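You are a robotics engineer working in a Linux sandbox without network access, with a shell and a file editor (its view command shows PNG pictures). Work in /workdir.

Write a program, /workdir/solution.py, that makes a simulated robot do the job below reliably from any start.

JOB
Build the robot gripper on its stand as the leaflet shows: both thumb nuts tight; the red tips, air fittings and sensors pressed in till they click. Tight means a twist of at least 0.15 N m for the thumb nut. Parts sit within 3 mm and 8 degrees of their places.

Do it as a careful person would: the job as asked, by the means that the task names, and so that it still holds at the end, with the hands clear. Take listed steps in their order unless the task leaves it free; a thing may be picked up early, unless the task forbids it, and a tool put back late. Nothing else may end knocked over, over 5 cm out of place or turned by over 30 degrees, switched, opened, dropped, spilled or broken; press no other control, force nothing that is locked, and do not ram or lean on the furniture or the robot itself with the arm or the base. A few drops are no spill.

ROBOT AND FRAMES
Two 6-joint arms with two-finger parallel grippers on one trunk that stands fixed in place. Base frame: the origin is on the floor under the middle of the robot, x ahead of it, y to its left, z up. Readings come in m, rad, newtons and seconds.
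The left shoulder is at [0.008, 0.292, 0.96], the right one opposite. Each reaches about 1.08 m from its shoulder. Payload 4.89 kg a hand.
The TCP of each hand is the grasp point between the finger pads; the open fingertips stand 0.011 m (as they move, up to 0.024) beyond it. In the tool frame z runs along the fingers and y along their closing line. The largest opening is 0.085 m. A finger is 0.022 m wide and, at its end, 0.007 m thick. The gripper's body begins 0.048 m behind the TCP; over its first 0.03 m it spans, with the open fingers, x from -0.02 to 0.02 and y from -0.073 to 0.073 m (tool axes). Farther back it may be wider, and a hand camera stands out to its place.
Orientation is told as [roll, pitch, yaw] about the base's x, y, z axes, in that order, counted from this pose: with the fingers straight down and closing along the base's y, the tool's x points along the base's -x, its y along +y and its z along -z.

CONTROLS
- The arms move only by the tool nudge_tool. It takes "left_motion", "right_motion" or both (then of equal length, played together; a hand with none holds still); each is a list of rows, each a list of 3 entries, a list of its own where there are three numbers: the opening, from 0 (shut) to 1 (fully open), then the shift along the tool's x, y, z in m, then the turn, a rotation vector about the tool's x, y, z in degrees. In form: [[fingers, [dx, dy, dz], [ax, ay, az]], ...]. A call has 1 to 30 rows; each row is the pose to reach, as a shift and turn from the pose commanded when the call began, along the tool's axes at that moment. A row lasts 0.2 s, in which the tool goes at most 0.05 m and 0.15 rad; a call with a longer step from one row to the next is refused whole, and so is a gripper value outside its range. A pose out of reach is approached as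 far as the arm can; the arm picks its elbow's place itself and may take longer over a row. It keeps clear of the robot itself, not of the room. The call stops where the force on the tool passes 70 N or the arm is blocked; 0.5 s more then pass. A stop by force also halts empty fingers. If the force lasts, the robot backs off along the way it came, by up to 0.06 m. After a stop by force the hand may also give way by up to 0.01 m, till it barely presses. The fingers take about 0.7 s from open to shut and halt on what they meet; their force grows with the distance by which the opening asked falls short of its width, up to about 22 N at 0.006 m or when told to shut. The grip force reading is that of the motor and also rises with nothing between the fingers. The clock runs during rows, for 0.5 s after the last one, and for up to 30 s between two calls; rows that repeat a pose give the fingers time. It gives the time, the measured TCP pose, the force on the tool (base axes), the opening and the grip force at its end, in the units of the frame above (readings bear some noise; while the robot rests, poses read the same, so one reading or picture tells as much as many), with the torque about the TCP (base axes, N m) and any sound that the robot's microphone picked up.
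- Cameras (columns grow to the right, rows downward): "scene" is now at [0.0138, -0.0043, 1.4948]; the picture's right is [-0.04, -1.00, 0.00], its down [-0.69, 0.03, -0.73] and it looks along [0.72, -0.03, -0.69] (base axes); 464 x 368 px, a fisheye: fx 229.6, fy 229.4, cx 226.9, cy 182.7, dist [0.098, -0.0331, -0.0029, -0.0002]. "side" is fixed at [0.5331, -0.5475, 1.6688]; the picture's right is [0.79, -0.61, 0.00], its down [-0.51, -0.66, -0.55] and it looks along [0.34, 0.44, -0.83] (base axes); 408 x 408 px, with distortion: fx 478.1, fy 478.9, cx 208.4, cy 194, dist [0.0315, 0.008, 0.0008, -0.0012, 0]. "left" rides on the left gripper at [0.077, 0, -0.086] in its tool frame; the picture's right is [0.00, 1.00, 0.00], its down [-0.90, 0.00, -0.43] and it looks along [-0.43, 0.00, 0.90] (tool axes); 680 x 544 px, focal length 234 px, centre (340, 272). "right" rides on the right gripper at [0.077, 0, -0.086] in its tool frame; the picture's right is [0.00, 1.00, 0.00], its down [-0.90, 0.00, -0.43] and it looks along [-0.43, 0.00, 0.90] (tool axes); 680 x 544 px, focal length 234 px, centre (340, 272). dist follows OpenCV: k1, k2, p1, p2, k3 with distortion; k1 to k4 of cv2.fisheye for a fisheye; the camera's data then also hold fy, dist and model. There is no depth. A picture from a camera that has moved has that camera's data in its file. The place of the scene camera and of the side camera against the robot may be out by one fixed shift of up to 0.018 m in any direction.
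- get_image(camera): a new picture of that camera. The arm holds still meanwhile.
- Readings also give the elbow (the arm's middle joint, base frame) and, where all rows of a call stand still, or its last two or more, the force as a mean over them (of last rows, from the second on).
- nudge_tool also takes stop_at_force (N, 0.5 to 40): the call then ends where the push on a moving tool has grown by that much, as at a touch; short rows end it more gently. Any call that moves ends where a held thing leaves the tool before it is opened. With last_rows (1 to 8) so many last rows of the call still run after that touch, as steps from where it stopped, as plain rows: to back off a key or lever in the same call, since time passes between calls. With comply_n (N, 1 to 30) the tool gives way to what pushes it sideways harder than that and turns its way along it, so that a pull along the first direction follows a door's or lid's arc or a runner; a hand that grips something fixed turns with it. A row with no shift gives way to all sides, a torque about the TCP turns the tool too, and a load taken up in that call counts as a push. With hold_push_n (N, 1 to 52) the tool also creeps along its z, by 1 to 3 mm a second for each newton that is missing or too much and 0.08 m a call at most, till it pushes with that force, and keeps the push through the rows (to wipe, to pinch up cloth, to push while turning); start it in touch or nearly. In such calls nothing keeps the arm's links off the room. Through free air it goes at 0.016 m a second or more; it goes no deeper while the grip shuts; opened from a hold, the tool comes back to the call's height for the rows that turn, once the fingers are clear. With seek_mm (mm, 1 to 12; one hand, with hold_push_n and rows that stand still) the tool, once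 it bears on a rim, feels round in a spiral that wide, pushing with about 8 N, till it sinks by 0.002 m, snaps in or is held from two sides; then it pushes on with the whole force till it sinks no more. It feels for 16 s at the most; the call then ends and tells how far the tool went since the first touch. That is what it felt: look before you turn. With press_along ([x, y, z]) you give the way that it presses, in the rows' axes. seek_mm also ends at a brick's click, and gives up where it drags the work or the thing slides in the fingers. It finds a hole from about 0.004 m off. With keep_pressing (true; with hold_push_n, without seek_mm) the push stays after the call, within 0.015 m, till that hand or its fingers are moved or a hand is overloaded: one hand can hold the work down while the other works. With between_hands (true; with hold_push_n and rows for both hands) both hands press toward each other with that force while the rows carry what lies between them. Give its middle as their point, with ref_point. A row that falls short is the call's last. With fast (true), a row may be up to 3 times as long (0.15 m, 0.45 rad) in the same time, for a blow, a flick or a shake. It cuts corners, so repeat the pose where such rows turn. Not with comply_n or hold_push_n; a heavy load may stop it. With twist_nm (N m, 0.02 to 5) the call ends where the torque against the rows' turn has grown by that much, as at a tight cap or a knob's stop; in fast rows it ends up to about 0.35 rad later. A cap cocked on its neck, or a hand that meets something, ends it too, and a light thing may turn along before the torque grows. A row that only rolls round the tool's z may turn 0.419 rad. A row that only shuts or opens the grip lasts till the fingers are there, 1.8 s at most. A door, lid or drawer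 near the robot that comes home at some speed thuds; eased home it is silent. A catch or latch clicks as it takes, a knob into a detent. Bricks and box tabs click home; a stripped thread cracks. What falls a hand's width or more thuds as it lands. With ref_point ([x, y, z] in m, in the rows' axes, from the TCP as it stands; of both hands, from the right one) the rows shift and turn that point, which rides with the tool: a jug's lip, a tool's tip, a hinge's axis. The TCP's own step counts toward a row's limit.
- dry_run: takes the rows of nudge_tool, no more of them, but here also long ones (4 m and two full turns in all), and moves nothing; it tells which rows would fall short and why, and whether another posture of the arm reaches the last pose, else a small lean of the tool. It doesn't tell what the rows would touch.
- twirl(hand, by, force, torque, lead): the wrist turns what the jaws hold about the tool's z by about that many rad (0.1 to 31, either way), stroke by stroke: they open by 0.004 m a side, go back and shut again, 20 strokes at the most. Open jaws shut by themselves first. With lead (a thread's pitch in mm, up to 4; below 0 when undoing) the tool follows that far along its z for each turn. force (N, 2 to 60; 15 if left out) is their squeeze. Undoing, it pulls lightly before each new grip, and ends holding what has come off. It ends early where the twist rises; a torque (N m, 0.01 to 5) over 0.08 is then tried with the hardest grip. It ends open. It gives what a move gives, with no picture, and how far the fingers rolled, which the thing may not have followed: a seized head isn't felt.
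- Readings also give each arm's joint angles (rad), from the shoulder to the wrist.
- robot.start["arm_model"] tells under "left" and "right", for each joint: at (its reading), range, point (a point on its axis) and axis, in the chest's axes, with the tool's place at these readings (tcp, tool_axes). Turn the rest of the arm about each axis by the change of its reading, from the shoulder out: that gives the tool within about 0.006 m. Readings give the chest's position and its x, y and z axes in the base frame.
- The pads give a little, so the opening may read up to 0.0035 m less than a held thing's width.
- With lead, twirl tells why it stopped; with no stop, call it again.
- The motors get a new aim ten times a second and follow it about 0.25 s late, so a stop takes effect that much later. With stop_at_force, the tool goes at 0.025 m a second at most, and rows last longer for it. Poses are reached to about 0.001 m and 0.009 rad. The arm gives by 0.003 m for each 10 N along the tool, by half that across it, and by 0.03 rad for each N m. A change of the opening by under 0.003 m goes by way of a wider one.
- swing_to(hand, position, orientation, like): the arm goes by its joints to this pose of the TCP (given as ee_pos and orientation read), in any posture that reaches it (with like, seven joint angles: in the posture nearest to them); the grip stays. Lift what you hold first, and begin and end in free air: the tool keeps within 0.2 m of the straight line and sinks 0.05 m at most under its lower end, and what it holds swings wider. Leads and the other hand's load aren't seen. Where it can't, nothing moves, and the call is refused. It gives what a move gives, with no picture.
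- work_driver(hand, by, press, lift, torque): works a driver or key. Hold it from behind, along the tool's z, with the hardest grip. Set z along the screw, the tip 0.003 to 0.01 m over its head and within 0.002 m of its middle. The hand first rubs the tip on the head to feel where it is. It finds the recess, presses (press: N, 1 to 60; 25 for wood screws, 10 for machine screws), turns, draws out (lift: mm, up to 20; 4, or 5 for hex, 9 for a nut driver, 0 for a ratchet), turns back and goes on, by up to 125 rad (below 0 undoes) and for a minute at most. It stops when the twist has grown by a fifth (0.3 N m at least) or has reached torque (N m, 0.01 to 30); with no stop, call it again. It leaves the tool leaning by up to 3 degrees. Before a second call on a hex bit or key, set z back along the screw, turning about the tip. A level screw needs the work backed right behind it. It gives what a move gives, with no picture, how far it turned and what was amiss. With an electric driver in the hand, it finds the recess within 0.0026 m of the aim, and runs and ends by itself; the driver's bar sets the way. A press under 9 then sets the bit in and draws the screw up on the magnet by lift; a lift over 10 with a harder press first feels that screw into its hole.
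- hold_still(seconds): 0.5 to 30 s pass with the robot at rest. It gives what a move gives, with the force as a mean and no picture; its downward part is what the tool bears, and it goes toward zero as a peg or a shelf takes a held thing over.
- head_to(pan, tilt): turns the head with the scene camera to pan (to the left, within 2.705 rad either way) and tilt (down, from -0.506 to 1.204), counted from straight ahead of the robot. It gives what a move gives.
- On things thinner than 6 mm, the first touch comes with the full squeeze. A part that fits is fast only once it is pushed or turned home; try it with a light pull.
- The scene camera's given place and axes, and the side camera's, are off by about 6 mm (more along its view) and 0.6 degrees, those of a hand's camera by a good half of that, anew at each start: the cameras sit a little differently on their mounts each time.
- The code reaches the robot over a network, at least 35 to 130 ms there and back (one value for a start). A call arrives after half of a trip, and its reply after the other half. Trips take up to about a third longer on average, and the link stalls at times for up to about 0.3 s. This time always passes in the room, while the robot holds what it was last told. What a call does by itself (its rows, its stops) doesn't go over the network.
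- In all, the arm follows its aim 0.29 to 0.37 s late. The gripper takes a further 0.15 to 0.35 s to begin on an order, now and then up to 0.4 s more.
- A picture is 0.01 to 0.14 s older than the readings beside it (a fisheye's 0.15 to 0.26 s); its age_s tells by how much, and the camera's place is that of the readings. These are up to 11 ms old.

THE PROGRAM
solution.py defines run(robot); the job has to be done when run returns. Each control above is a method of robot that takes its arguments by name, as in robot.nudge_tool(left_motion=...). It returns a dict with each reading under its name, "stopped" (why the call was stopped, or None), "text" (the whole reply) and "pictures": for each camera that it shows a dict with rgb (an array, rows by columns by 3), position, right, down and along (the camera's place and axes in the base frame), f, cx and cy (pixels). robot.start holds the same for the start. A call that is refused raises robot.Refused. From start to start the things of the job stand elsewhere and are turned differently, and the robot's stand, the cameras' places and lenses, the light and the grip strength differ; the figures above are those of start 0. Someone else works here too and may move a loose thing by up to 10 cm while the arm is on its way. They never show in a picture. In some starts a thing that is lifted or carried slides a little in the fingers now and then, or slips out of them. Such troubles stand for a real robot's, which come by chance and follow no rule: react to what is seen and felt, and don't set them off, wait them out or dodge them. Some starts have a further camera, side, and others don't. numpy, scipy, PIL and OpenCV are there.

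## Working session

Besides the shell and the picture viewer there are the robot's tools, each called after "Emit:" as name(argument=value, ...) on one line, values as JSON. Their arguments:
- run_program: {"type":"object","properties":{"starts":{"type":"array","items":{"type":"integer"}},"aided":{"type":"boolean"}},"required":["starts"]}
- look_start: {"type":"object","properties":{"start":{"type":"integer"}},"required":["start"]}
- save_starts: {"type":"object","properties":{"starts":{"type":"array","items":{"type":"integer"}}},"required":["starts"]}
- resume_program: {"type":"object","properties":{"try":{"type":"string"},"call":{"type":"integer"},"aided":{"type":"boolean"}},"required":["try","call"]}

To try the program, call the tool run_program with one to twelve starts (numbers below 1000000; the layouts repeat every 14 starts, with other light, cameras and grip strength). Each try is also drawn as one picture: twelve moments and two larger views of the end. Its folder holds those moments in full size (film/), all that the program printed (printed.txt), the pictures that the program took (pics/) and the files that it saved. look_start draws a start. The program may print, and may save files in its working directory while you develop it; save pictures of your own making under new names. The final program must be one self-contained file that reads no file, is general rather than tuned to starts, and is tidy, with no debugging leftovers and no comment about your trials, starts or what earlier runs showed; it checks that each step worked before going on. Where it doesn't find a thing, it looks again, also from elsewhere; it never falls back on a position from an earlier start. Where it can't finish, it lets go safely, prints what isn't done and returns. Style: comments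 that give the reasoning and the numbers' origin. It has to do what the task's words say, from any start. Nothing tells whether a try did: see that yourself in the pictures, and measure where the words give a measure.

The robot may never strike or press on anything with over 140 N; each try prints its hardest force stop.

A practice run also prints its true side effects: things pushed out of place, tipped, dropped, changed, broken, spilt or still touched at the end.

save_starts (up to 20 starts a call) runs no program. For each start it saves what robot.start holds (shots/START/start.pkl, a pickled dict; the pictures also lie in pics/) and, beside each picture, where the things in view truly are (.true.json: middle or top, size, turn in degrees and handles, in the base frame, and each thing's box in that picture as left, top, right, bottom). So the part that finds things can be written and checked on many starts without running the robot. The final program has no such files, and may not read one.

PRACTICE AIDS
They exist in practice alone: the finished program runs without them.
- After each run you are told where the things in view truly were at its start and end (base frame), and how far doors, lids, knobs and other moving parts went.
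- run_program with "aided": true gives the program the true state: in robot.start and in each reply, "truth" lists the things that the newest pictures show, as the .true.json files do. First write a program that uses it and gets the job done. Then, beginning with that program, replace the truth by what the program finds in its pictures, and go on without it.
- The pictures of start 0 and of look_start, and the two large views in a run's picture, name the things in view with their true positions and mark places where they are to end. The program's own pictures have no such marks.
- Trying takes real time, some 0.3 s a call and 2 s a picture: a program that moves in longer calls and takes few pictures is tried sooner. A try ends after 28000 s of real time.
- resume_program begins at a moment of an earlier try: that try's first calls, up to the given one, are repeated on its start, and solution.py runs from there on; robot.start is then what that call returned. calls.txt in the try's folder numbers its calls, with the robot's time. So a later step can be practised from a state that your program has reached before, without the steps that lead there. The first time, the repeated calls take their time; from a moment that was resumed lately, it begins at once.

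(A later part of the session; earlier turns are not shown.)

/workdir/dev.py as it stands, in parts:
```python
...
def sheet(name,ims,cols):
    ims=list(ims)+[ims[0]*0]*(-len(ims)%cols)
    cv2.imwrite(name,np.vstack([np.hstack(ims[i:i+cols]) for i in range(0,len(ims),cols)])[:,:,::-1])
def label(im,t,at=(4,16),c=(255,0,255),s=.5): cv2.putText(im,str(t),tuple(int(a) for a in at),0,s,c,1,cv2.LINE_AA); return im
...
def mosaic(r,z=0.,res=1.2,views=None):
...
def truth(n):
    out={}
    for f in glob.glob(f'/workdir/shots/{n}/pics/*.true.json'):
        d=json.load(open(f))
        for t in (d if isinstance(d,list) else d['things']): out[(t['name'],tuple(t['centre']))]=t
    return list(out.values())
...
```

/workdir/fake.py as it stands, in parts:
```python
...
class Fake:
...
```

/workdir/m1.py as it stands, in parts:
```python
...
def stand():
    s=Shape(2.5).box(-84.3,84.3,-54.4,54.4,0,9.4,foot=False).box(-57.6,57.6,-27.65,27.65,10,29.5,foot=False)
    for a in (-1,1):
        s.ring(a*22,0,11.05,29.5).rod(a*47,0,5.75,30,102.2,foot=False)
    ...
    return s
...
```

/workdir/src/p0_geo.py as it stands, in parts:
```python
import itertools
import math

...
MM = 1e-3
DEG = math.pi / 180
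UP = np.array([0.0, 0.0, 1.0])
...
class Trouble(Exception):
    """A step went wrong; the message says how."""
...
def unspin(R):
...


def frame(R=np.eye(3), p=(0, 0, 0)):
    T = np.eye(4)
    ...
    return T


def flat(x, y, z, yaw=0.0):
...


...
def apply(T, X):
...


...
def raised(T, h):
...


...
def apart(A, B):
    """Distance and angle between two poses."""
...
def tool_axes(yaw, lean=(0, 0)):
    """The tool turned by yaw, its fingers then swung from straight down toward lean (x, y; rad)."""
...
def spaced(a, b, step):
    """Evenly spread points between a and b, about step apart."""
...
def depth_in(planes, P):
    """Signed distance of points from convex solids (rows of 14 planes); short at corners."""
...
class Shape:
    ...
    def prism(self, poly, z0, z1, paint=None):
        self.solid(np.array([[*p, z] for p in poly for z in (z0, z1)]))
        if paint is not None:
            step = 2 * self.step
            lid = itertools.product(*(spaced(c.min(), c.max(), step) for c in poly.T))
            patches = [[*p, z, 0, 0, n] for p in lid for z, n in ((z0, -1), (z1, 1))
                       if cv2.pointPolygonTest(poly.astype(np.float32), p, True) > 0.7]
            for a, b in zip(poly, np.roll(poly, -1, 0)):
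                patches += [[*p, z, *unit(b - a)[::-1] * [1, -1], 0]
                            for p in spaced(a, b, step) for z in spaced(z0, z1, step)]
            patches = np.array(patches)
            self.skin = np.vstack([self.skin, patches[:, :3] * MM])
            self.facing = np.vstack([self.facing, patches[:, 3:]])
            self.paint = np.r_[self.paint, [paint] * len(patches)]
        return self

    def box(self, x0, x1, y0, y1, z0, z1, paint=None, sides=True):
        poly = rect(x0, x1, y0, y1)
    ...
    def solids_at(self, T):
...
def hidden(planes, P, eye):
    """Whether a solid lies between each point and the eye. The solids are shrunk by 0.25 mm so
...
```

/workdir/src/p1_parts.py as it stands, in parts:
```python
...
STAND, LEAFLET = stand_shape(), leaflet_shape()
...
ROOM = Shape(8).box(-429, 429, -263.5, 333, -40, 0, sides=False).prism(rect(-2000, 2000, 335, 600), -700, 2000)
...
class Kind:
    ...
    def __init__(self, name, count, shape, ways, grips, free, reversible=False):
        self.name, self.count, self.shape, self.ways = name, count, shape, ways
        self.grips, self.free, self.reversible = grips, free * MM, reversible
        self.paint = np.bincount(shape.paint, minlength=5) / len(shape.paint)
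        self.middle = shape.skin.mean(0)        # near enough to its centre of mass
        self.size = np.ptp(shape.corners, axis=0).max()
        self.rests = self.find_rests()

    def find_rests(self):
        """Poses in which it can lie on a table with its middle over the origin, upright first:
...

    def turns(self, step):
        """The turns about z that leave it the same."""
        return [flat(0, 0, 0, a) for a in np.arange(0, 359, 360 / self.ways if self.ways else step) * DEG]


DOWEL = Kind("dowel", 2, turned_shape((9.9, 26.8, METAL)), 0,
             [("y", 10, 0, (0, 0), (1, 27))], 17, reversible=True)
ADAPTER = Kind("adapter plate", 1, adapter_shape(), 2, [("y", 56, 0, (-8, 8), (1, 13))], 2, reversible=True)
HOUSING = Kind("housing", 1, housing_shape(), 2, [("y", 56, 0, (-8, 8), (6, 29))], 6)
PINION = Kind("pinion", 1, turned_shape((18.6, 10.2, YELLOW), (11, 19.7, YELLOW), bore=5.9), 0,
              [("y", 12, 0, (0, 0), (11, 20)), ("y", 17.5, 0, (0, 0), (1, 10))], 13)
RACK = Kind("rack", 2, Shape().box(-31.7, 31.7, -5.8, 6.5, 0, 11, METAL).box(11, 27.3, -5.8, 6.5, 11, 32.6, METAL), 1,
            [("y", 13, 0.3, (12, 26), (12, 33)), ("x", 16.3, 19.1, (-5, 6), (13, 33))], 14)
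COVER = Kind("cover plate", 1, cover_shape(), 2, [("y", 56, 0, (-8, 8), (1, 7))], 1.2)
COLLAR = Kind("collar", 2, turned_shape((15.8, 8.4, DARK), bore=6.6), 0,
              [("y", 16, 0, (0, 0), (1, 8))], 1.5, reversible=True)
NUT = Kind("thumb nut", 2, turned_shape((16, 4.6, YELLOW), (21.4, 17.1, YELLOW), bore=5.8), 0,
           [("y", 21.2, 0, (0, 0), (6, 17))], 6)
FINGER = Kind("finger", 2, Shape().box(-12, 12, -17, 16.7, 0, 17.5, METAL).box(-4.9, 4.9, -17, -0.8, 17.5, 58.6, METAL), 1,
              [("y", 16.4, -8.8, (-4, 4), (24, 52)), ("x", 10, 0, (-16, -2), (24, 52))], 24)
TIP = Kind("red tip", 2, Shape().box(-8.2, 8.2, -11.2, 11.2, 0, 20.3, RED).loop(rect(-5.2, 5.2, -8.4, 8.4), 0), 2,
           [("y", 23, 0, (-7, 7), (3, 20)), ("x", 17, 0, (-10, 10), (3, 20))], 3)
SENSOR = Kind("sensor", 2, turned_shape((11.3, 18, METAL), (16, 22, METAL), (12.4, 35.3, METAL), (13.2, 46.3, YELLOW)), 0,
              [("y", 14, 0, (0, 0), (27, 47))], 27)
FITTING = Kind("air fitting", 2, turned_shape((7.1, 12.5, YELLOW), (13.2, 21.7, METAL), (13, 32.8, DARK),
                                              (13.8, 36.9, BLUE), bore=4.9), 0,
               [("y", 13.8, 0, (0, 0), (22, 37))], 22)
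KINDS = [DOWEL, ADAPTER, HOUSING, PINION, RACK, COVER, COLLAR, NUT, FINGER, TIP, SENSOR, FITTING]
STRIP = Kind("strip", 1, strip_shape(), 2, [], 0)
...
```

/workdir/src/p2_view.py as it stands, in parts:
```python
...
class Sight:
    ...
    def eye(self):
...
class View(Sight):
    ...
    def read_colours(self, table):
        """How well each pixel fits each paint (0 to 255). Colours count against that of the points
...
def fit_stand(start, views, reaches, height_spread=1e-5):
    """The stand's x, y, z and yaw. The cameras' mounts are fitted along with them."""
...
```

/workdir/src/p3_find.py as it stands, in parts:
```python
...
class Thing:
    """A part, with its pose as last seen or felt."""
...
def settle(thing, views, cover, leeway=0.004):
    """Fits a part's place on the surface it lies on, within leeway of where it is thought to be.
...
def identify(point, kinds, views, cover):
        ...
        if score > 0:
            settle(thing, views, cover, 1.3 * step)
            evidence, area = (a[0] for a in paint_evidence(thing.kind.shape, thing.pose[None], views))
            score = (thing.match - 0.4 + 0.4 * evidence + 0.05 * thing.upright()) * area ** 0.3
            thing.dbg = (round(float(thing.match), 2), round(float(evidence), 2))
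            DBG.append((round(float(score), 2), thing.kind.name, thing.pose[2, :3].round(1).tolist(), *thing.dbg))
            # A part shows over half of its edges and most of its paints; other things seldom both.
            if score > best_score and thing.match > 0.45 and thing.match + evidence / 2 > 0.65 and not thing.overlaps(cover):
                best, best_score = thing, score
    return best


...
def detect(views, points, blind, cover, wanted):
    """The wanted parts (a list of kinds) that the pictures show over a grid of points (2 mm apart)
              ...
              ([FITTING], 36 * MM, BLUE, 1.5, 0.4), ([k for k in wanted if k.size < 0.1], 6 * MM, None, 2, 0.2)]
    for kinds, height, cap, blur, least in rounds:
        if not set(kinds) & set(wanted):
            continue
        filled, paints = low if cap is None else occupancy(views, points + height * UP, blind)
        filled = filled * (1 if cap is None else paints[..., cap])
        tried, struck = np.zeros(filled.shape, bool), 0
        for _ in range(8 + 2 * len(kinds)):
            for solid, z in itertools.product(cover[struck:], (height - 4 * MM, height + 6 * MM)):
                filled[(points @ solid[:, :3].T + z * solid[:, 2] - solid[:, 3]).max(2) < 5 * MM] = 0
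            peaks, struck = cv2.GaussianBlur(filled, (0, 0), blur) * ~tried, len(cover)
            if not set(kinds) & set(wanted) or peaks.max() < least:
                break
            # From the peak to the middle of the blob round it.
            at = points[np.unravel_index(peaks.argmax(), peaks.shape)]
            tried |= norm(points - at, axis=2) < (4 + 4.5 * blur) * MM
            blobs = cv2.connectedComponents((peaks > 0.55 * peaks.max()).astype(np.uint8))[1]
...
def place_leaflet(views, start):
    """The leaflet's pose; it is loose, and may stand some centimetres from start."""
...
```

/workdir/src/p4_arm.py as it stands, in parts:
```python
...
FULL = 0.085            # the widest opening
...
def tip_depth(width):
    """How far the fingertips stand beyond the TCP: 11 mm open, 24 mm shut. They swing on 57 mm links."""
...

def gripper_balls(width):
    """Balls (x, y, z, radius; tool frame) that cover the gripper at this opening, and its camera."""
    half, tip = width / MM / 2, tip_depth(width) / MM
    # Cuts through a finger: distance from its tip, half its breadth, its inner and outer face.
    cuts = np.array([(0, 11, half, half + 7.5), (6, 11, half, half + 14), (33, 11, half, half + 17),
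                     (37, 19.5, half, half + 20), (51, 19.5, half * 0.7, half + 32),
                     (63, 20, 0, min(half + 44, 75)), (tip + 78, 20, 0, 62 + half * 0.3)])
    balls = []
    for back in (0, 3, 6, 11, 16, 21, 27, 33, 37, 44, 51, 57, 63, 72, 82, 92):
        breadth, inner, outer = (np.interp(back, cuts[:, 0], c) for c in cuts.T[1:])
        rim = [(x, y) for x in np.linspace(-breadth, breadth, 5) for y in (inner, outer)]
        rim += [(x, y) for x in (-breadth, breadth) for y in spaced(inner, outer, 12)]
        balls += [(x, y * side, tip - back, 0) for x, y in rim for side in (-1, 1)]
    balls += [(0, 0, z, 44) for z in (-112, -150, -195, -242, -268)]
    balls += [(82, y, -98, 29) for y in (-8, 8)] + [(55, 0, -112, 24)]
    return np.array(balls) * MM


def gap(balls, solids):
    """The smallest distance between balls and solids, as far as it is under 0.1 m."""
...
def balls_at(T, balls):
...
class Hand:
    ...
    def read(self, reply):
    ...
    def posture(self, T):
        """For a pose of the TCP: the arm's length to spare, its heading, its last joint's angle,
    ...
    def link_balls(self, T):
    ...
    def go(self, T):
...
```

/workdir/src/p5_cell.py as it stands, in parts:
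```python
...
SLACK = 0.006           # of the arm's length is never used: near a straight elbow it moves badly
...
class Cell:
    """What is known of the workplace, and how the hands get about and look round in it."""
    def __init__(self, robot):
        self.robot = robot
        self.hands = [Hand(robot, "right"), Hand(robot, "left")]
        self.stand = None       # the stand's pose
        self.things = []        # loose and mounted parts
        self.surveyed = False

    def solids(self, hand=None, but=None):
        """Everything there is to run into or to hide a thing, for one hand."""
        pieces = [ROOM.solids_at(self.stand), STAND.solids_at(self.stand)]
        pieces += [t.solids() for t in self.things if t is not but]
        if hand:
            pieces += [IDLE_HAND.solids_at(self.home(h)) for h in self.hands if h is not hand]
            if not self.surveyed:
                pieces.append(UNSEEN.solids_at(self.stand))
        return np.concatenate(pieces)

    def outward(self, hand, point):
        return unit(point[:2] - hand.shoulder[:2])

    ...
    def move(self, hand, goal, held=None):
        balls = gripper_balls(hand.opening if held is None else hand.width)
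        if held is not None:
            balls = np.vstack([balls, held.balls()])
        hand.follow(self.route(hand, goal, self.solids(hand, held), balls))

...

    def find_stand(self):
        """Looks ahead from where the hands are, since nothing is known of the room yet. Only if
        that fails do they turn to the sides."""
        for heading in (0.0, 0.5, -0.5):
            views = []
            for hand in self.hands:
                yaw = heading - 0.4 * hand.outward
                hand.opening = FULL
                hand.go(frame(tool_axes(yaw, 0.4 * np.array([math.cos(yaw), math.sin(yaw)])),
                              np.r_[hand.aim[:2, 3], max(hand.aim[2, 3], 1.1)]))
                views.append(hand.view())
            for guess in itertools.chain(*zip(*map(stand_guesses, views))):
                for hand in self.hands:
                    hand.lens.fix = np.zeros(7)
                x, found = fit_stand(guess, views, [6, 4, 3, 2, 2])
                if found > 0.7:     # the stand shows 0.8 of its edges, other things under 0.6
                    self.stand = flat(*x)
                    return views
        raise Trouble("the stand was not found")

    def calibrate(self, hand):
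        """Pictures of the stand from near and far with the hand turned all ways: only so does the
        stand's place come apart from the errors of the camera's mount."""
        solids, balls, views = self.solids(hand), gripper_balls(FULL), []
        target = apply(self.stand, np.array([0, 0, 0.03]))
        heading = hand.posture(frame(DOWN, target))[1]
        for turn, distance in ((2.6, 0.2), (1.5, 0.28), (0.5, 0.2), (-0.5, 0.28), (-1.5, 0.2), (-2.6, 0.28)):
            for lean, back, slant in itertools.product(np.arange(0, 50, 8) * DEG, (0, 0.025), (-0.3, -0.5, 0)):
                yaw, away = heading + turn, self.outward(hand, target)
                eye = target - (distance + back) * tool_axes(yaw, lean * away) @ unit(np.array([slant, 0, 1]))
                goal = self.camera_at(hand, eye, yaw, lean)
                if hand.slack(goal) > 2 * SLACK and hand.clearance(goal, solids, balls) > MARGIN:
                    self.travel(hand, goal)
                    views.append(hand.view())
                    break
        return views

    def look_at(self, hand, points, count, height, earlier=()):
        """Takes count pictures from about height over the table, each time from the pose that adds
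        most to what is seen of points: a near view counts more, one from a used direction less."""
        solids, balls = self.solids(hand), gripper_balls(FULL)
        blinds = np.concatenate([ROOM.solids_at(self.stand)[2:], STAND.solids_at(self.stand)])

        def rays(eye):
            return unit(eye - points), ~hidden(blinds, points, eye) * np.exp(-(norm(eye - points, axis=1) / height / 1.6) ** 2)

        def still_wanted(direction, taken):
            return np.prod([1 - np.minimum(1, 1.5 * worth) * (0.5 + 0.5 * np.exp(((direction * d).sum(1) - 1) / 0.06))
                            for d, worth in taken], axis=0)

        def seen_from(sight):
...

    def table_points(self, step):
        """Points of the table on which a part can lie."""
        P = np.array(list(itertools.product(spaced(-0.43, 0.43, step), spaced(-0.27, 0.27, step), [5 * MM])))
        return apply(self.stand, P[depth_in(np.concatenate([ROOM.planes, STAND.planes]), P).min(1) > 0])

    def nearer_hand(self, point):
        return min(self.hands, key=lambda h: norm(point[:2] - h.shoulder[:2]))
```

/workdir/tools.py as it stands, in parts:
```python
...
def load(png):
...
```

```bash
cd /workdir && (python3 t13.py 1 -v | grep '^4' > /tmp/a.txt & python3 t13.py 9 2 -v | grep '^3' > /tmp/b.txt; wait; cat /tmp/a.txt /tmp/b.txt | cut -c1-200 | head -30); python3 - <<'E'
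from dev import *
for n,nm in ((1,'jaw sensor'),(9,'air fitting'),(2,'air fitting')):
    print([t['centre'] for t in truth(n) if t['name']==nm], [(k,p[:2,3]) for k,p in pickle.load(open(f'old/lay{n}.pkl','rb'))['things'] if k in nm])
E
```

```text
4 [ 0.78 -0.15  0.74] 0.99 4 [(1.58, 'sensor', [0.0, 0.0, 1.0], 0.7, 0.3), (-0.74, 'sensor', [1.0, 0.3, -0.1], 0.26, -0.12)]
4 [ 0.801 -0.053  0.74 ] 0.99 4 []
4 [0.975 0.024 0.74 ] 0.56 4 [(1.37, 'sensor', [1.0, 0.3, -0.1], 0.61, 0.35), (0.59, 'sensor', [0.0, 0.0, 1.0], 0.43, 0.22)]
3 [0.878 0.268 0.74 ] 1.03 4 []
3 [0.88  0.277 0.74 ] 1.03 4 []
3 [0.881 0.291 0.74 ] 1.03 4 []
3 [0.875 0.298 0.74 ] 1.03 4 []
3 [0.876 0.253 0.74 ] 1.02 4 []
3 [0.867 0.26  0.74 ] 1.02 4 []
3 [0.88  0.253 0.74 ] 1.02 4 []
3 [0.879 0.258 0.74 ] 1.02 4 []
3 [0.885 0.287 0.74 ] 1.02 4 []
3 [0.885 0.294 0.74 ] 1.02 4 []
3 [0.884 0.284 0.74 ] 1.02 4 []
3 [0.871 0.286 0.74 ] 1.02 4 []
3 [0.862 0.274 0.74 ] 1.01 4 []
3 [0.867 0.276 0.74 ] 1.01 4 []
3 [0.876 0.238 0.74 ] 1.0 4 []
3 [0.863 0.25  0.74 ] 1.0 4 []
3 [0.88  0.239 0.74 ] 0.99 4 []
3 [0.875 0.248 0.74 ] 0.99 4 []
3 [0.808 0.182 0.74 ] 1.02 4 []
3 [0.799 0.174 0.74 ] 1.02 4 []
3 [0.809 0.205 0.74 ] 1.02 4 []
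3 [0.799 0.202 0.74 ] 1.02 4 []
3 [0.811 0.216 0.74 ] 1.02 4 []
3 [0.801 0.214 0.74 ] 1.02 4 []
3 [0.812 0.227 0.74 ] 1.02 4 []
3 [0.801 0.226 0.74 ] 1.02 4 []
3 [0.813 0.235 0.74 ] 1.01 4 []
[[0.801, -0.053, 0.764]] [('sensor', array([ 0.78, -0.15]))]
[[0.743, 0.031, 0.759]] [('air fitting', array([ 0.9  , -0.088]))]
[[0.954, -0.125, 0.759]] [('air fitting', array([ 0.837, -0.208]))]
```

```bash
cd /workdir && python3 - <<'E'
s=open('src/p3_find.py').read()
s=s.replace("(height - 4 * MM, height + 6 * MM)):","(2 * MM, 12 * MM, height)):")
open('src/p3_find.py','w').write(s)
s=open('src/p0_geo.py').read()
s=s.replace('''            self.paint = np.r_[self.paint, [paint] * len(patches)]
''','''            self.paint = np.r_[self.paint, [paint] * len(patches)]
            bare = depth_in(self.planes, self.skin + self.facing * 0.2 * MM).min(1) > 0
            self.skin, self.facing, self.paint = self.skin[bare], self.facing[bare], self.paint[bare]
''')
open('src/p0_geo.py','w').write(s)
E
(timeout 550 python3 t13.py 0 1 2 3 5 6 > /tmp/a.txt 2>&1 &  timeout 550 python3 t13.py 7 8 9 10 11 13 > /tmp/b.txt 2>&1; wait; cat /tmp/a.txt /tmp/b.txt | sed 's/np.float64//g' | cut -c1-420)
```

```text
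0 t 4 23 counts [] err [] notup [] low [('finger', 0.56, 0.32, 0.88), ('cover plate', 0.64, 0.55, 1.0), ('rack', 0.65, 0.39, 0.87)]
1 t 4 20 counts [] err [] notup [] low [('housing', 0.53, 0.35, 0.93), ('dowel', 0.6, 0.38, 0.54), ('sensor', 0.62, 0.26, 0.99)]
2 t 3 27 counts [] err [] notup [] low [('finger', 0.58, 0.34, 0.97), ('finger', 0.63, 0.5, 1.01), ('rack', 0.66, 0.38, 1.0)]
3 t 3 23 counts [] err [] notup [] low [('sensor', 0.6, 0.34, 0.98), ('collar', 0.61, 0.3, 0.96), ('rack', 0.62, 0.35, 1.0)]
5 t 3 25 counts [] err [] notup [] low [('finger', 0.62, 0.4, 0.94), ('dowel', 0.62, 0.33, 0.55), ('finger', 0.63, 0.42, 0.95)]
6 t 4 20 counts [] err [] notup [] low [('dowel', 0.59, 0.33, 0.51), ('sensor', 0.6, 0.33, 0.99), ('cover plate', 0.61, 0.54, 0.98)]
7 t 4 25 counts [] err [] notup [] low [('finger', 0.62, 0.49, 0.99), ('finger', 0.63, 0.4, 0.84), ('air fitting', 0.66, 0.44, 0.92)]
8 t 4 21 counts [] err [] notup [('dowel', [1.0, 0.3, 0.0])] low [('rack', 0.59, 0.43, 0.92), ('finger', 0.62, 0.43, 0.97), ('air fitting', 0.63, 0.42, 0.94)]
9 t 3 37 counts [] err [] notup [] low [('air fitting', 0.51, 0.4, 0.97), ('finger', 0.53, 0.38, 0.95), ('finger', 0.55, 0.31, 0.65)]
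10 t 4 20 counts [] err [('red tip', (0.2), 2)] notup [] low [('rack', 0.62, 0.15, 0.82), ('finger', 0.63, 0.28, 0.91), ('finger', 0.64, 0.45, 1.0)]
11 t 3 22 counts [] err [] notup [] low [('rack', 0.54, 0.26, 0.87), ('rack', 0.62, 0.35, 0.94), ('finger', 0.62, 0.28, 0.97)]
13 t 3 21 counts [] err [] notup [] low [('finger', 0.61, 0.34, 0.86), ('rack', 0.63, 0.38, 0.88), ('pinion', 0.63, 0.54, 1.01)]
```

```bash
cd /workdir
python3 - <<'E'
s=open('src/p5_cell.py').read()
s=s.replace('''        self.stand = None       # the stand's pose
''','''        self.stand = self.leaflet = None        # their poses
''')
s=s.replace('''        pieces = [ROOM.solids_at(self.stand), STAND.solids_at(self.stand)]
        pieces += [t.solids() for t in self.things if t is not but]
''','''        pieces = [ROOM.solids_at(self.stand), STAND.solids_at(self.stand), LEAFLET.solids_at(self.leaflet)]
        pieces += [t.solids() for t in self.things if t is not but]
''')
s=s.replace('''    def outward(self, hand, point):''','''    def blinds(self):
        """The big things that hide parts of the table."""
        return np.concatenate([STAND.solids_at(self.stand), LEAFLET.solids_at(self.leaflet)])

    def outward(self, hand, point):''')
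s=s.replace('''        solids, balls = self.solids(hand), gripper_balls(FULL)
        blinds = np.concatenate([ROOM.solids_at(self.stand)[2:], STAND.solids_at(self.stand)])
''','''        solids, balls, blinds = self.solids(hand), gripper_balls(FULL), self.blinds()
''')
s=s.replace("np.vstack([balls, held.balls()])","np.vstack([balls, balls_at(inv(hand.pose) @ held.pose, held.kind.balls)])")
a=s.index('    def find_stand'); b=s.index('    def calibrate')
s=s[:a]+'''    def find_stand(self):
        """Looks ahead from where the hands are, since nothing is known of the room yet. Only if
        that fails do they turn to the sides."""
        for heading in (0.0, 0.5, -0.5):
            views, fits = [], []
            for hand in self.hands:
                yaw = heading - 0.4 * hand.outward
                hand.opening = FULL
                hand.go(frame(tool_axes(yaw, 0.5 * np.array([math.cos(yaw), math.sin(yaw)])),
                              np.r_[hand.aim[:2, 3], max(hand.aim[2, 3], 1.13)]))
                views.append(hand.view())
            for guess in itertools.chain(*map(stand_guesses, views)):
                for hand in self.hands:
                    hand.lens.fix = np.zeros(7)
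                x, found = fit_stand(guess, views, [6, 4, 3, 2, 2])
                fits.append((found, x, [hand.lens.fix for hand in self.hands]))
            found, x, fixes = max(fits, key=lambda f: f[0])
            if found > 0.52:     # the stand shows 0.6 to 0.8 of its edges, other things under 0.5
                self.stand = flat(*x)
                for hand, fix in zip(self.hands, fixes):
                    hand.lens.fix = fix
                self.leaflet = place_leaflet(views, self.stand @ flat(0, 124 * MM, 0))
                return views
        raise Trouble("the stand was not found")

'''+s[b:]
a=s.index('    def table_points')
s=s[:a]+'''    def table_points(self, step):
        """A grid of points over the table."""
        x, y = np.meshgrid(np.arange(-0.422, 0.423, step), np.arange(-0.256, 0.32, step))
        return apply(self.stand, np.dstack([x, y, 0 * x]))

    def open_points(self, step):
        """Those on which a part can lie, as a list."""
        P = self.table_points(step).reshape(-1, 3) + 5 * MM * UP
        return P[depth_in(self.blinds(), P).min(1) > 0]

    def nearer_hand(self, point):
        return min(self.hands, key=lambda h: norm(point[:2] - h.shoulder[:2]))

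    def missing(self):
        return [k for k in KINDS + [STRIP] for _ in range(k.count - sum(t.kind is k for t in self.things))]

    def read_table(self, views, near=None):
        """Adds the missing parts that these pictures show, on the whole table or round one point."""
        table, blinds, grid = self.open_points(0.02) - 5 * MM * UP, self.blinds(), self.table_points(2 * MM)
        for view in views:
            view.read_colours(table[~hidden(blinds, table, view.eye()) & (norm(table - view.eye(), axis=1) < 0.45)])
        if near is not None:
            inside = norm((grid - near)[..., :2], axis=2) < 0.2
            grid = grid[inside.any(1)][:, inside.any(0)]
        self.things += detect(views, grid, LEAFLET.solids_at(self.leaflet), self.solids()[2:], self.missing())

    def survey(self):
        """Finds the stand, calibrates both cameras on it, and finds the parts."""
        first, views = self.find_stand(), []
        for hand in self.hands:
            own = self.calibrate(hand)
            x, _ = fit_stand(np.r_[self.stand[:3, 3], unspin(self.stand)[2]],
                             own + [v for v in first if v.lens is hand.lens], [16, 12, 8, 6, 4, 3, 2, 2])
            self.stand, points = flat(*x), self.open_points(0.04)
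            views += own
            views += self.look_at(hand, points[[self.nearer_hand(p) is hand for p in points]], 5, 0.24, views)
        x, found = fit_stand(x, views, [3, 2, 2])
        if found < 0.5:
            raise Trouble("the cameras could not be calibrated on the stand")
        self.stand = flat(*x)
        self.leaflet = place_leaflet(first + views[::4], self.stand @ flat(0, 124 * MM, 0))
        self.read_table(views)
        self.surveyed = True
'''
open('src/p5_cell.py','w').write(s)

s=open('src/p1_parts.py').read()
s=s.replace('''        self.rests = self.find_rests()
''','''        self.balls = np.pad(np.vstack([shape.corners, shape.skin[::len(shape.skin) // 60]]), ((0, 0), (0, 1)))
        self.rests = self.find_rests()
''')
s=s.replace('''    def turns(self, step):
        """The turns about z that leave it the same."""
        return [flat(0, 0, 0, a) for a in np.arange(0, 359, 360 / self.ways if self.ways else step) * DEG]
''','''    def turns(self):
        """The turns that leave it the same; those of a round part 15 degrees apart."""
        turns = np.array([flat(0, 0, 0, a) for a in np.arange(0, 359, 360 / (self.ways or 24)) * DEG])
        flip = frame(np.diag([1, -1, -1]), [0, 0, self.shape.corners[:, 2].max()])
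        return np.concatenate([turns, turns @ flip]) if self.reversible else turns
''')
s=s.replace('''[("y", 21.2, 0, (0, 0), (6, 17))], 6)''','''[("y", 21.2, 0, (0, 0), (6, 17))], 6.5)''')
open('src/p1_parts.py','w').write(s)

s=open('src/p3_find.py').read()
s=s.replace('''                best, best_score = thing, score
    return best
''','''                best, best_score = thing, score
    return best and settle(best, views, cover)
''')
open('src/p3_find.py','w').write(s)
s=open('src/p4_arm.py').read()
s=s.replace("def gripper_balls(width):","@functools.lru_cache(maxsize=64)\ndef gripper_balls(width):")
open('src/p4_arm.py','w').write(s)
s=open('src/p0_geo.py').read()
s=s.replace("import itertools\n","import functools\nimport itertools\n",1)
open('src/p0_geo.py','w').write(s)
E
cat > src/p6_plan.py <<'E'
# ---------------------------------------------------------------- choosing grips

HOVER = 0.055           # from this far over its grip a hand looks at a part
STEEPEST = 61 * DEG     # leaning more, the gripper's body would meet the table


class Grip:
    """One way to hold a kind of part: the TCP's pose in the part's frame."""

    def __init__(self, pose, width, cost, family):
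        self.pose, self.width, self.cost, self.family = pose, width, cost, family
        self.corners = apply(pose, np.array([[x, 0, tip_depth(width)] for x in (-11 * MM, 11 * MM)]))


@functools.lru_cache(maxsize=None)
def grips_of(kind):
    """Grips from all round each pair of faces. The more of the faces the pads (22 x 36 mm, less
    a rim) cover, and the nearer to their middle line, the less a grip costs."""
    grips = []
    for index, (axis, width, middle, across, heights) in enumerate(kind.grips):
        closing, other = np.eye(3)[[1, 0] if axis == "y" else [0, 1]]
        patch = np.array([a * other + z * UP for a in spaced(*across, 2) for z in spaced(*heights, 0.5)])
        centre = patch.mean(0)
        for angle, aside in itertools.product(np.arange(-172.5, 181, 7.5) * DEG, (0, -4, 4, -7.5, 7.5)):
            forward = math.sin(angle) * other - math.cos(angle) * UP
            side = np.cross(closing, forward)
            depths = np.arange(-3, np.ptp(patch @ forward) / 2 + 3, 0.7)
            behind = depths[:, None] - (patch - centre) @ forward
            shares = ((behind > 0.5) & (behind < 34) & (np.abs((patch - centre) @ side - aside) < 9.5)).mean(1)
            for depth, share in zip(depths, shares):
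                if share > 0.33:
                    tip = (centre + middle * closing + depth * forward + aside * side) * MM
                    pose = frame(np.c_[side, closing, forward], tip - tip_depth(width * MM) * forward)
                    cost = 1.5 * (1 - share) ** 2 + 0.03 * abs(aside) + 0.3 * index - 0.002 * depth
                    grips.append(Grip(pose, width * MM, cost, (index, angle, aside)))
    return sorted(grips, key=lambda g: g.cost)


class Carry:
    """One planned pick and place: the hand, its grip, the tool's poses and openings at both ends."""

    def __init__(self, cost, hand, grip, pick, place, final):
        self.cost, self.hand, self.grip, self.final = cost, hand, grip, final
        (self.pick, self.pick_opening), (self.place, self.place_opening) = pick, place


class Planner:
    """Plans how one part gets from where it lies to its place."""

    def __init__(self, cell, thing):
        self.cell, self.thing, self.kind = cell, thing, thing.kind
        self.solids = {hand: cell.solids(hand, thing) for hand in cell.hands}

    def stance(self, hand, grip, poses, rise, steepest, spares):
        """The best way for a hand to take this grip on the part at any of poses, and to rise from
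        there: its cost, the tool's pose and its opening (wider than the part by one of spares)."""
        tools = poses @ grip.pose
        tools = tools[(tools[:, 2, 2] < -math.cos(steepest)) & (np.abs(tools[:, 2, 1]) < 0.14)]
        if self.kind.ways or abs(poses[0, 2, 2]) < 0.98:
            tools = np.concatenate([tools, tools @ flat(0, 0, 0, math.pi)])
        options, best = [], None
        for T in tools:
            slack = hand.slack(raised(T, rise))
            if slack > SLACK:
                options.append((25 * max(0, 0.025 - slack) + 0.02 * abs(hand.posture(T)[2]) + 3 * abs(T[2, 1]), T))
        solids = self.solids[hand]
        for cost, T in sorted(options, key=lambda o: o[0]):
            if best and best[0] <= cost:
                break
            if gap(hand.link_balls(T), solids) < 0.01:
                continue
            for spare in spares:
                balls = balls_at(T, gripper_balls(grip.width + spare))
                room = gap(balls, solids[1:])       # all but the table
                total = cost + 150 * max(0, 4 * MM - room) + 40 * (spares[0] - spare)
                if room > MM and balls[:, 2].min() > self.cell.stand[2, 3] and (not best or total < best[0]):
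                    best = total, T, grip.width + spare
                if room > 4 * MM or room < -4 * MM:
                    break
        return best

    def carry(self, start, ends, rise=None, steepest=STEEPEST):
        """The best Carry from the pose start to one of ends, or None. With a rise, the end is the
        part's place in the gripper, and it is lowered so far into it."""
        kind, final, turns = self.kind, rise is not None, self.kind.turns()
        starts, ends = start @ turns, np.concatenate([T @ turns for T in ends])
        floor = self.cell.stand[2, 3] + 1.4 * MM
        options, taken = [], {}
        for grip in grips_of(kind):
            leans = []
            for poses, limit in ((starts, STEEPEST), (ends, steepest)):
                upright = -poses[:, 2, :3] @ grip.pose[:3, 2]
                lowest = (poses[:, 2, :3] @ grip.corners.T).min(1) + poses[:, 2, 3]
                fits = (upright > math.cos(limit)) & (lowest > floor) & (np.abs(poses[:, 2, :3] @ grip.pose[:3, 1]) < 0.14)
                leans += [math.acos(min(1, upright[fits].max()))] if fits.any() else []
            # Of grips that differ only in depth, those 2.5 mm apart are enough.
            twins = taken.setdefault(grip.family, [])
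            if len(leans) == 2 and (not final or grip.corners[:, 2].min() >= kind.free) \
                    and all(norm(grip.pose[:3, 3] - p) > 2.5 * MM for p in twins):
                twins.append(grip.pose[:3, 3])
                options.append((grip.cost + leans[0] ** 2 + (2 * leans[1] if final else leans[1] ** 2), grip))
        best = None
        for cost, grip in sorted(options, key=lambda o: o[0]):
            if best and best.cost <= cost:
                break
            if gap(balls_at(grip.pose, gripper_balls(grip.width + 1.5 * MM)), kind.shape.planes) < 0:
                continue
            for hand in self.cell.hands:
                pick = self.stance(hand, grip, starts, HOVER, STEEPEST, (14 * MM, 9 * MM, 5 * MM))
                place = pick and self.stance(hand, grip, ends, rise if final else HOVER, steepest, (7 * MM, 4 * MM))
                if place and (not best or cost + pick[0] + place[0] < best.cost):
                    best = Carry(cost + pick[0] + place[0], hand, grip, pick[1:], place[1:], final)
        return best

    def spots(self):
        """Roomy places on the table that the hands reach well, some way apart."""
        points = self.cell.open_points(0.02)
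        solids = self.cell.solids(but=self.thing)[1:]
        edge = -np.max(points @ ROOM.solids_at(self.cell.stand)[0, :, :3].T - ROOM.solids_at(self.cell.stand)[0, :, 3], 1,
                       where=np.abs(ROOM.planes[0, :, 2]) < 0.5, initial=-1)
        room = np.minimum(depth_in(solids, points).min(1), edge - 0.02) - self.kind.size / 2
        reach = np.array([norm(p[:2] - self.cell.nearer_hand(p).shoulder[:2]) for p in points])
        worth = np.minimum(room, 0.045) - np.maximum(0, reach - 0.8) - 0.03 * norm(points - self.thing.middle(), axis=1)
        worth[room < 0.015] = -1
        while worth.max() > -0.1:
            spot = points[worth.argmax()]
            worth[norm(points - spot, axis=1) < 0.09] = -1
            yield spot - 5 * MM * UP

    def next_carry(self, goal, rise, steepest):
        """Straight to goal if a good grip serves both ends. Else by way of the table, where the
        part is stood upright, or at least turned further toward that, to be gripped anew."""
        best = self.carry(self.thing.pose, [goal], rise, steepest)
        total = best.cost if best else math.inf
        if total < 1.6:
            return best
        for rests in ([self.kind.rests[0]], [T for T in self.kind.rests[1:] if T[2, 2] > self.thing.pose[2, 2] + 0.3]):
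            for spot in itertools.islice(self.spots(), 5 if rests else 0):
                yaws = np.arange(0, 359, 30) if self.kind.ways or rests[0][2, 2] < 0.98 else [0]
                first = self.carry(self.thing.pose, [flat(*spot, a * DEG) @ T for a in yaws for T in rests])
                if first:
                    lands = first.place @ inv(first.grip.pose)
                    if rests[0] is not self.kind.rests[0]:
                        return first
                    second = self.carry(lands, [goal], rise, steepest)
                    if second and 0.6 + 0.3 * first.cost + second.cost < total:
                        return first
            if best:
                return best
        raise Trouble(f"no hand can take the {self.kind.name}")
E
cat > src/p7_job.py <<'E'
# ---------------------------------------------------------------- the job

class Step:
    """One part of the leaflet. place is its pose on the stand, or on the part of the step onto;
    rise how far over that it first meets a pin or a rim (mm); steepest how far the tool may lean."""

    def __init__(self, kind, x, y, z, yaw, rise, onto=None, steepest=35):
        self.kind, self.place, self.onto = kind, flat(x * MM, y * MM, z * MM, yaw * DEG), onto
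        self.rise, self.steepest = rise * MM, steepest * DEG
        self.thing = None


def leaflet_steps():
    """The leaflet's steps 2 to 12 in their order (step 1 is the bare stand). Heights add up from the
    block's top, 30 mm over the table; the studs end at 103.5 mm."""
    sides = (1, -1)
    racks = [Step(RACK, 0, 15.05 * a, 62, 90 - 90 * a, 12) for a in sides]
    fingers = [Step(FINGER, 19.1, -6.4, 20.5, 0, 13.5, rack) for rack in racks]
    return [*(Step(DOWEL, 22 * a, 0, 14, 0, 16) for a in sides),
            Step(ADAPTER, 0, 0, 30, 0, 73.5), Step(HOUSING, 0, 0, 44, 0, 59.5),
            Step(PINION, 0, 0, 62, 0, 18), *racks, Step(COVER, 0, 0, 74, 0, 29.5),
            *(Step(COLLAR, 47 * a, 0, 82, 0, 21.5) for a in sides),
            *(Step(NUT, 47 * a, 0, 91, 0, 12.5, steepest=1) for a in sides), *fingers,
            *(Step(TIP, 0, -8.8, 44, 0, 16, finger) for finger in fingers),
            *(Step(FITTING, 74.7 * a, -13.9 * a, 49.5, 0, 12.5) for a in sides),
            *(Step(SENSOR, 74.7 * a, 13.9 * a, 44, 0, 18) for a in sides)]
E
cat > t16.py <<'E'
from dev import *
from fake import Fake
K={k.name:k for k in KINDS+[STRIP]}
def load(n):
    L=pickle.load(open(f'old/lay{n}.pkl','rb')); c=Cell(Fake(n)); c.stand,c.leaflet,c.surveyed=L['stand'],L['leaf'],True
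    c.things=[Thing(K[k],p) for k,p in L['things']]; return c
if __name__=='__main__':
  for n in map(int,sys.argv[1:]):
    c=load(n); out=[]; t0=time.time()
    for st in leaflet_steps():
        goal=(st.onto.thing.pose if st.onto else c.stand)@st.place
        th=min([t for t in c.things if t.kind is st.kind and not t.mounted],key=lambda t:norm(t.middle()-goal[:3,3])); st.thing=th; s=st.kind.name[:4]+':'; t=time.time()
        try:
            for _ in range(4):
                k=Planner(c,th).next_carry(goal,st.rise+.012,st.steepest)
                s+=f'{k.hand.side[0]}{k.cost:.1f}/{k.grip.family[0]},{k.grip.family[1]/DEG:.0f},{k.grip.family[2]:.0f},z{k.grip.corners[:,2].min()*1e3:.0f}'+('' if k.final else '>')
                th.pose=k.place@inv(k.grip.pose)
                if k.final: break
        except Trouble as e: s+='FAIL'
        th.pose=goal; th.mounted=True; out.append(s+(f'({time.time()-t:.0f}s)' if time.time()-t>3 else ''))
    print(n,round(time.time()-t0),' '.join(out),flush=True)
E
(timeout 550 python3 t16.py 0 1 2 3 5 6 > /tmp/a.txt 2>&1 &  timeout 550 python3 t16.py 7 8 9 10 11 13 > /tmp/b.txt 2>&1; wait; cat /tmp/a.txt /tmp/b.txt | cut -c1-700)
```

```text
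0 48 dowe:r1.0/0,0,0,z17(4s) dowe:r1.0/0,0,0,z17(3s) adap:l0.8/0,7,0,z2 hous:l0.7/0,-15,0,z6 pini:r0.4/0,0,0,z14 rack:l1.2/0,-38,0,z9>r1.9/0,-22,0,z15(9s) rack:r0.4/0,0,0,z14 cove:r0.1/0,0,0,z1 coll:r0.2/0,0,0,z2 coll:l0.5/0,0,0,z2 thum:r0.0/0,0,0,z7 thum:r0.5/0,0,0,z7 fing:r0.3/0,22,0,z18>l1.0/0,22,0,z24(6s) fing:r0.8/1,30,0,z18>r0.2/0,0,0,z24(7s) red :r0.0/0,0,0,z3 red :r0.3/0,-7,0,z3 air :r0.1/0,0,0,z26 air :r0.7/0,30,0,z19>r0.9/0,-15,8,z22(5s) sens:r0.3/0,0,-8,z27 sens:r0.7/0,0,8,z27(5s)
1 37 dowe:l1.0/0,0,0,z17(9s) dowe:l1.0/0,0,0,z17(4s) adap:l0.1/0,0,0,z2 hous:l0.0/0,0,0,z6 pini:l1.3/0,38,-8,z11>l0.4/0,0,0,z14 rack:l0.3/0,0,0,z14 rack:l0.3/0,0,0,z14 cove:l0.1/0,0,0,z1 coll:r1.1/0,15,-8,z2 coll:l0.7/0,0,0,z2 thum:l1.3/0,0,8,z10 thum:r-0.0/0,0,0,z3>l0.0/0,0,0,z7 fing:l0.0/0,0,0,z24 fing:r1.5/1,-22,0,z29 red :l0.0/0,0,0,z3 red :l0.0/0,0,0,z3 air :r0.3/0,7,0,z22 air :r-0.0/0,0,0,z20>l0.3/0,7,0,z22(4s) sens:l0.6/0,0,-8,z27(5s) sens:l0.7/0,7,8,z27(4s)
2 136 dowe:r-0.0/0,0,0,z2>l1.0/0,0,0,z17(13s) dowe:r-0.0/0,0,0,z2>l1.0/0,0,0,z17(14s) adap:l1.1/0,0,0,z5 hous:l0.0/0,0,0,z6 pini:l0.9/0,0,0,z14 rack:l0.4/0,0,0,z14 rack:l0.6/0,30,0,z9>l0.3/0,0,0,z14 cove:l0.1/0,0,0,z1 coll:l0.4/0,0,0,z2 coll:l0.2/0,0,0,z2 thum:l0.3/0,0,0,z7 thum:l0.0/0,0,0,z7 fing:l0.0/0,0,0,z24 fing:l0.7/0,-15,0,z25 red :l0.5/0,7,0,z3 red :r1.5/0,30,0,z3 air :r0.7/0,7,0,z22 air :l1.3/0,22,0,z22 sens:FAIL(77s) sens:r0.1/0,15,0,z22>l1.2/0,15,8,z28(19s)
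3 29 dowe:l0.2/0,15,0,z2>l1.0/0,0,0,z17(9s) dowe:l1.0/0,0,0,z17(3s) adap:l1.8/0,-38,4,z2>l0.1/0,0,0,z2 hous:l0.0/0,0,0,z6 pini:l0.4/0,0,0,z14 rack:l0.3/0,0,0,z14 rack:l0.3/0,0,0,z14 cove:l0.1/0,0,0,z1 coll:r1.7/0,38,-8,z1>l0.2/0,0,0,z2 coll:l0.2/0,0,0,z2 thum:l0.0/0,0,0,z7 thum:l0.0/0,0,0,z7 fing:l0.0/0,0,0,z24 fing:l0.0/0,0,0,z24 red :l0.0/0,0,0,z3 red :l0.5/0,-7,0,z3 air :r0.7/0,7,8,z22 air :l1.1/0,22,0,z22 sens:l1.0/0,7,-8,z27(6s) sens:l0.3/0,0,8,z27
5 58 dowe:l1.0/0,0,0,z17(7s) dowe:l1.0/0,0,0,z17(12s) adap:l0.1/0,0,0,z2 hous:l0.0/0,0,0,z6 pini:l1.1/0,30,4,z5>l0.4/0,0,0,z14 rack:l0.4/0,0,0,z14 rack:l0.3/0,0,0,z14 cove:l0.1/0,0,0,z1 coll:l0.4/0,0,0,z2 coll:r2.0/0,-45,8,z2>l1.2/0,15,-8,z2 thum:l0.3/0,0,0,z7 thum:r-0.0/0,0,0,z3>l0.0/0,0,0,z7 fing:r0.7/0,-15,0,z25 fing:l0.3/0,7,0,z24 red :FAIL(14s) red :l0.0/0,0,0,z3 air :r0.1/0,0,0,z26 air :r-0.0/0,0,0,z20>l1.0/0,15,0,z22(6s) sens:r0.7/0,0,-8,z27(6s) sens:l0.3/0,0,8,z27
6 33 dowe:l1.2/0,0,0,z17(7s) dowe:r1.5/0,0,4,z17 adap:l0.3/0,0,0,z2 hous:l0.3/0,0,0,z6 pini:l0.6/0,0,0,z14 rack:l0.8/0,7,0,z14 rack:l1.5/1,-38,0,z13>l0.3/0,0,0,z14 cove:l0.3/0,0,0,z1 coll:r0.2/0,0,0,z2 coll:l0.2/0,0,0,z2 thum:l0.7/0,-15,0,z7>r0.0/0,0,0,z7(5s) thum:l0.0/0,0,0,z7 fing:r0.3/0,-7,0,z24 fing:l0.6/0,-15,0,z25 red :r0.4/0,-7,0,z3 red :r0.7/0,-15,0,z3 air :r0.1/0,0,0,z26 air :r1.1/0,-15,8,z22 sens:r0.3/0,0,-8,z27 sens:r1.6/0,15,0,z36(7s)
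7 41 dowe:r1.0/0,0,0,z17(9s) dowe:r1.0/0,0,0,z17(8s) adap:l0.1/0,0,0,z2 hous:l0.0/0,0,0,z6 pini:l0.4/0,0,0,z14 rack:l0.3/0,0,0,z14 rack:l0.9/1,30,0,z11>r0.3/0,0,0,z14(8s) cove:l0.1/0,0,0,z1 coll:l0.3/0,0,0,z2 coll:l0.2/0,0,0,z2 thum:r0.1/0,0,0,z7 thum:l0.0/0,0,0,z7 fing:r-0.0/0,0,0,z24 fing:l-0.0/0,0,0,z24 red :l0.0/0,0,0,z3 red :l0.0/0,0,0,z3 air :r0.1/0,0,0,z26 air :l0.1/0,0,0,z26 sens:r0.3/0,0,8,z27(4s) sens:l0.3/0,0,-8,z27
8 26 dowe:l1.0/0,0,0,z17(6s) dowe:FAIL adap:l0.4/0,-7,0,z2 hous:l0.0/0,0,0,z6 pini:l1.1/0,7,0,z14 rack:l0.3/0,0,0,z14 rack:l0.3/0,0,0,z14 cove:l0.1/0,0,0,z1 coll:l0.2/0,0,0,z2 coll:l0.2/0,0,0,z2 thum:l0.2/0,0,0,z7 thum:l0.1/0,0,0,z7 fing:l0.0/0,0,0,z24 fing:r1.1/0,-38,0,z24>l0.0/0,0,0,z24 red :l0.0/0,0,0,z3 red :l0.0/0,0,0,z3 air :l0.1/0,0,0,z26 air :r0.3/0,22,0,z19>l0.1/0,0,0,z26 sens:l0.5/0,0,8,z27(4s) sens:l0.5/0,0,8,z27(3s)
9 41 dowe:l1.3/0,0,0,z17(7s) dowe:l1.0/0,0,0,z17(4s) adap:l0.4/0,0,0,z2 hous:l1.1/0,-15,0,z6 pini:l0.7/0,0,0,z14 rack:l1.0/1,7,4,z15 rack:l0.3/0,0,0,z14 cove:l0.5/0,0,0,z1 coll:l1.1/0,7,8,z2(3s) coll:l0.2/0,0,0,z2 thum:FAIL thum:l0.0/0,0,0,z7 fing:l0.6/0,7,0,z24 fing:r-0.0/0,0,0,z21>l0.8/1,-7,0,z30(4s) red :l0.6/1,-7,0,z3 red :FAIL(5s) air :r1.0/0,15,4,z22 air :l0.2/0,0,0,z26 sens:l1.2/0,-15,8,z30(4s) sens:l1.5/0,15,8,z28(4s)
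10 27 dowe:r1.0/0,0,0,z17(5s) dowe:r1.2/0,0,0,z17(5s) adap:l0.1/0,0,0,z2 hous:l1.2/0,22,0,z6 pini:l2.5/0,52,-8,z11>l0.4/0,0,0,z14 rack:l0.4/0,0,0,z14 rack:l0.6/0,-30,0,z9>l0.3/0,0,0,z14(3s) cove:l0.1/0,0,0,z1 coll:r0.2/0,0,0,z2 coll:l0.4/0,0,0,z2 thum:l0.0/0,0,0,z7 thum:l0.0/0,0,0,z7 fing:l0.0/0,0,0,z24 fing:l0.0/0,0,0,z24 red :r-0.0/0,0,0,z3 red :l0.0/0,0,0,z3 air :r0.1/0,0,0,z26 air :l0.1/0,0,0,z26 sens:r0.3/0,0,8,z27(3s) sens:l0.3/0,0,-8,z27
11 90 dowe:r1.7/0,0,8,z17(67s) dowe:r1.5/0,0,4,z17 adap:l0.3/0,0,0,z2 hous:l0.3/0,0,0,z6 pini:l0.6/0,0,0,z14 rack:l1.5/1,15,8,z14 rack:l0.3/0,0,0,z14 cove:l0.3/0,0,0,z1 coll:r0.3/0,0,4,z2 coll:l0.2/0,0,0,z2 thum:l0.2/0,15,0,z1>r0.0/0,0,0,z7 thum:l0.0/0,0,0,z7 fing:r0.7/1,7,0,z30 fing:r1.1/1,-30,0,z22>r0.6/0,15,0,z25(3s) red :r0.4/0,-7,0,z3 red :r1.1/1,-15,0,z3 air :r0.1/0,0,0,z26 air :r1.1/0,-15,8,z22 sens:r0.3/0,0,-8,z27 sens:r1.6/0,15,0,z36(4s)
13 83 dowe:r1.0/0,0,0,z17(8s) dowe:r0.3/0,7,8,z2>l1.0/0,0,0,z17(19s) adap:l0.3/0,0,0,z2 hous:l0.3/0,0,0,z6 pini:l1.5/0,38,0,z8>l0.6/0,0,0,z14 rack:l0.3/0,-15,0,z9>l0.8/0,7,0,z14 rack:l0.3/0,0,0,z14 cove:l0.3/0,0,0,z1 coll:r0.5/0,0,8,z2 coll:r0.9/0,22,-8,z1>l0.2/0,0,0,z2(7s) thum:r0.0/0,0,0,z7 thum:l0.0/0,0,0,z7 fing:r0.3/0,-7,0,z24 fing:l0.1/0,0,0,z24 red :r0.4/0,7,0,z3 red :l0.3/0,0,0,z3 air :l1.1/0,-7,0,z25(4s) air :r1.1/0,-15,8,z22 sens:r0.3/0,0,-8,z27 sens:r0.3/0,22,0,z22>l0.7/0,7,8,z27(32s)
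```

```bash
cd /workdir && cat > t17.py <<'E'
from t16 import *
for n,kind in ((2,SENSOR),(5,TIP),(8,DOWEL),(9,TIP)):
    c=load(n)
    for th in c.things:
        if th.kind is kind:
            p=th.middle(); print(n,kind.name,apply(inv(c.stand),p)*1e3,'yaw',round(unspin(inv(c.stand)@th.pose)[2]/DEG),[round(norm(p[:2]-h.shoulder[:2]),3) for h in c.hands], 'near',sorted([(round(depth_in(t.solids(),p[None]).min()*1e3),t.kind.name) for t in c.things if t is not th])[:2])
c=load(9)
for a in (-1,1):
    p=apply(c.stand,np.array([.047*a,0,.097+.022]))
    print([[round(h.posture(frame(tool_axes(0,l*DEG*c.outward(h,p)),p+dz*UP))[0],4) for l in (0,1,2,3,5) for dz in (0,.025)] for h in c.hands])
ims=[]
for n in (2,5,8,9): ims.append(label(cv2.resize(mosaic(survey(n),.01),None,fx=.85,fy=.85,interpolation=cv2.INTER_AREA),n))
sheet('v/a.png',ims,2)
E
python3 t17.py | sed 's/np.float64//g'
```

```text
2 sensor [361.463 149.489  22.412] yaw 90 [(0.952), (1.188)] near [(49, 'red tip'), (60, 'strip')]
2 sensor [17.984 69.042 22.412] yaw 90 [(0.98), (0.943)] near [(97, 'finger'), (107, 'strip')]
5 red tip [-0.878 83.861 10.15 ] yaw -123 [(1.002), (0.949)] near [(111, 'housing'), (126, 'strip')]
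5 red tip [ 263.551 -164.8     10.15 ] yaw -103 [(0.666), (0.886)] near [(58, 'sensor'), (68, 'finger')]
8 dowel [218.083  17.319   4.781] yaw -77 [(0.889), (0.942)] near [(23, 'strip'), (62, 'thumb nut')]
8 dowel [112.901   4.645  13.4  ] yaw 90 [(0.926), (0.882)] near [(35, 'thumb nut'), (58, 'red tip')]
9 red tip [275.196 176.124  10.15 ] yaw -111 [(1.052), (1.177)] near [(86, 'strip'), (158, 'finger')]
9 red tip [139.315 -74.71   10.15 ] yaw 148 [(0.863), (0.891)] near [(35, 'dowel'), (58, 'thumb nut')]
[[(-0.108), (-0.1121), (-0.1035), (-0.1076), (-0.0991), (-0.1031), (-0.0946), (-0.0987), (-0.0859), (-0.0898)], [(0.0298), (0.0249), (0.0343), (0.0294), (0.0388), (0.034), (0.0432), (0.0385), (0.0521), (0.0474)]]
[[(-0.0582), (-0.0626), (-0.0537), (-0.0581), (-0.0493), (-0.0536), (-0.0448), (-0.0491), (-0.036), (-0.0402)], [(-0.0024), (-0.0071), (0.0021), (-0.0026), (0.0065), (0.0019), (0.011), (0.0064), (0.0198), (0.0153)]]
```

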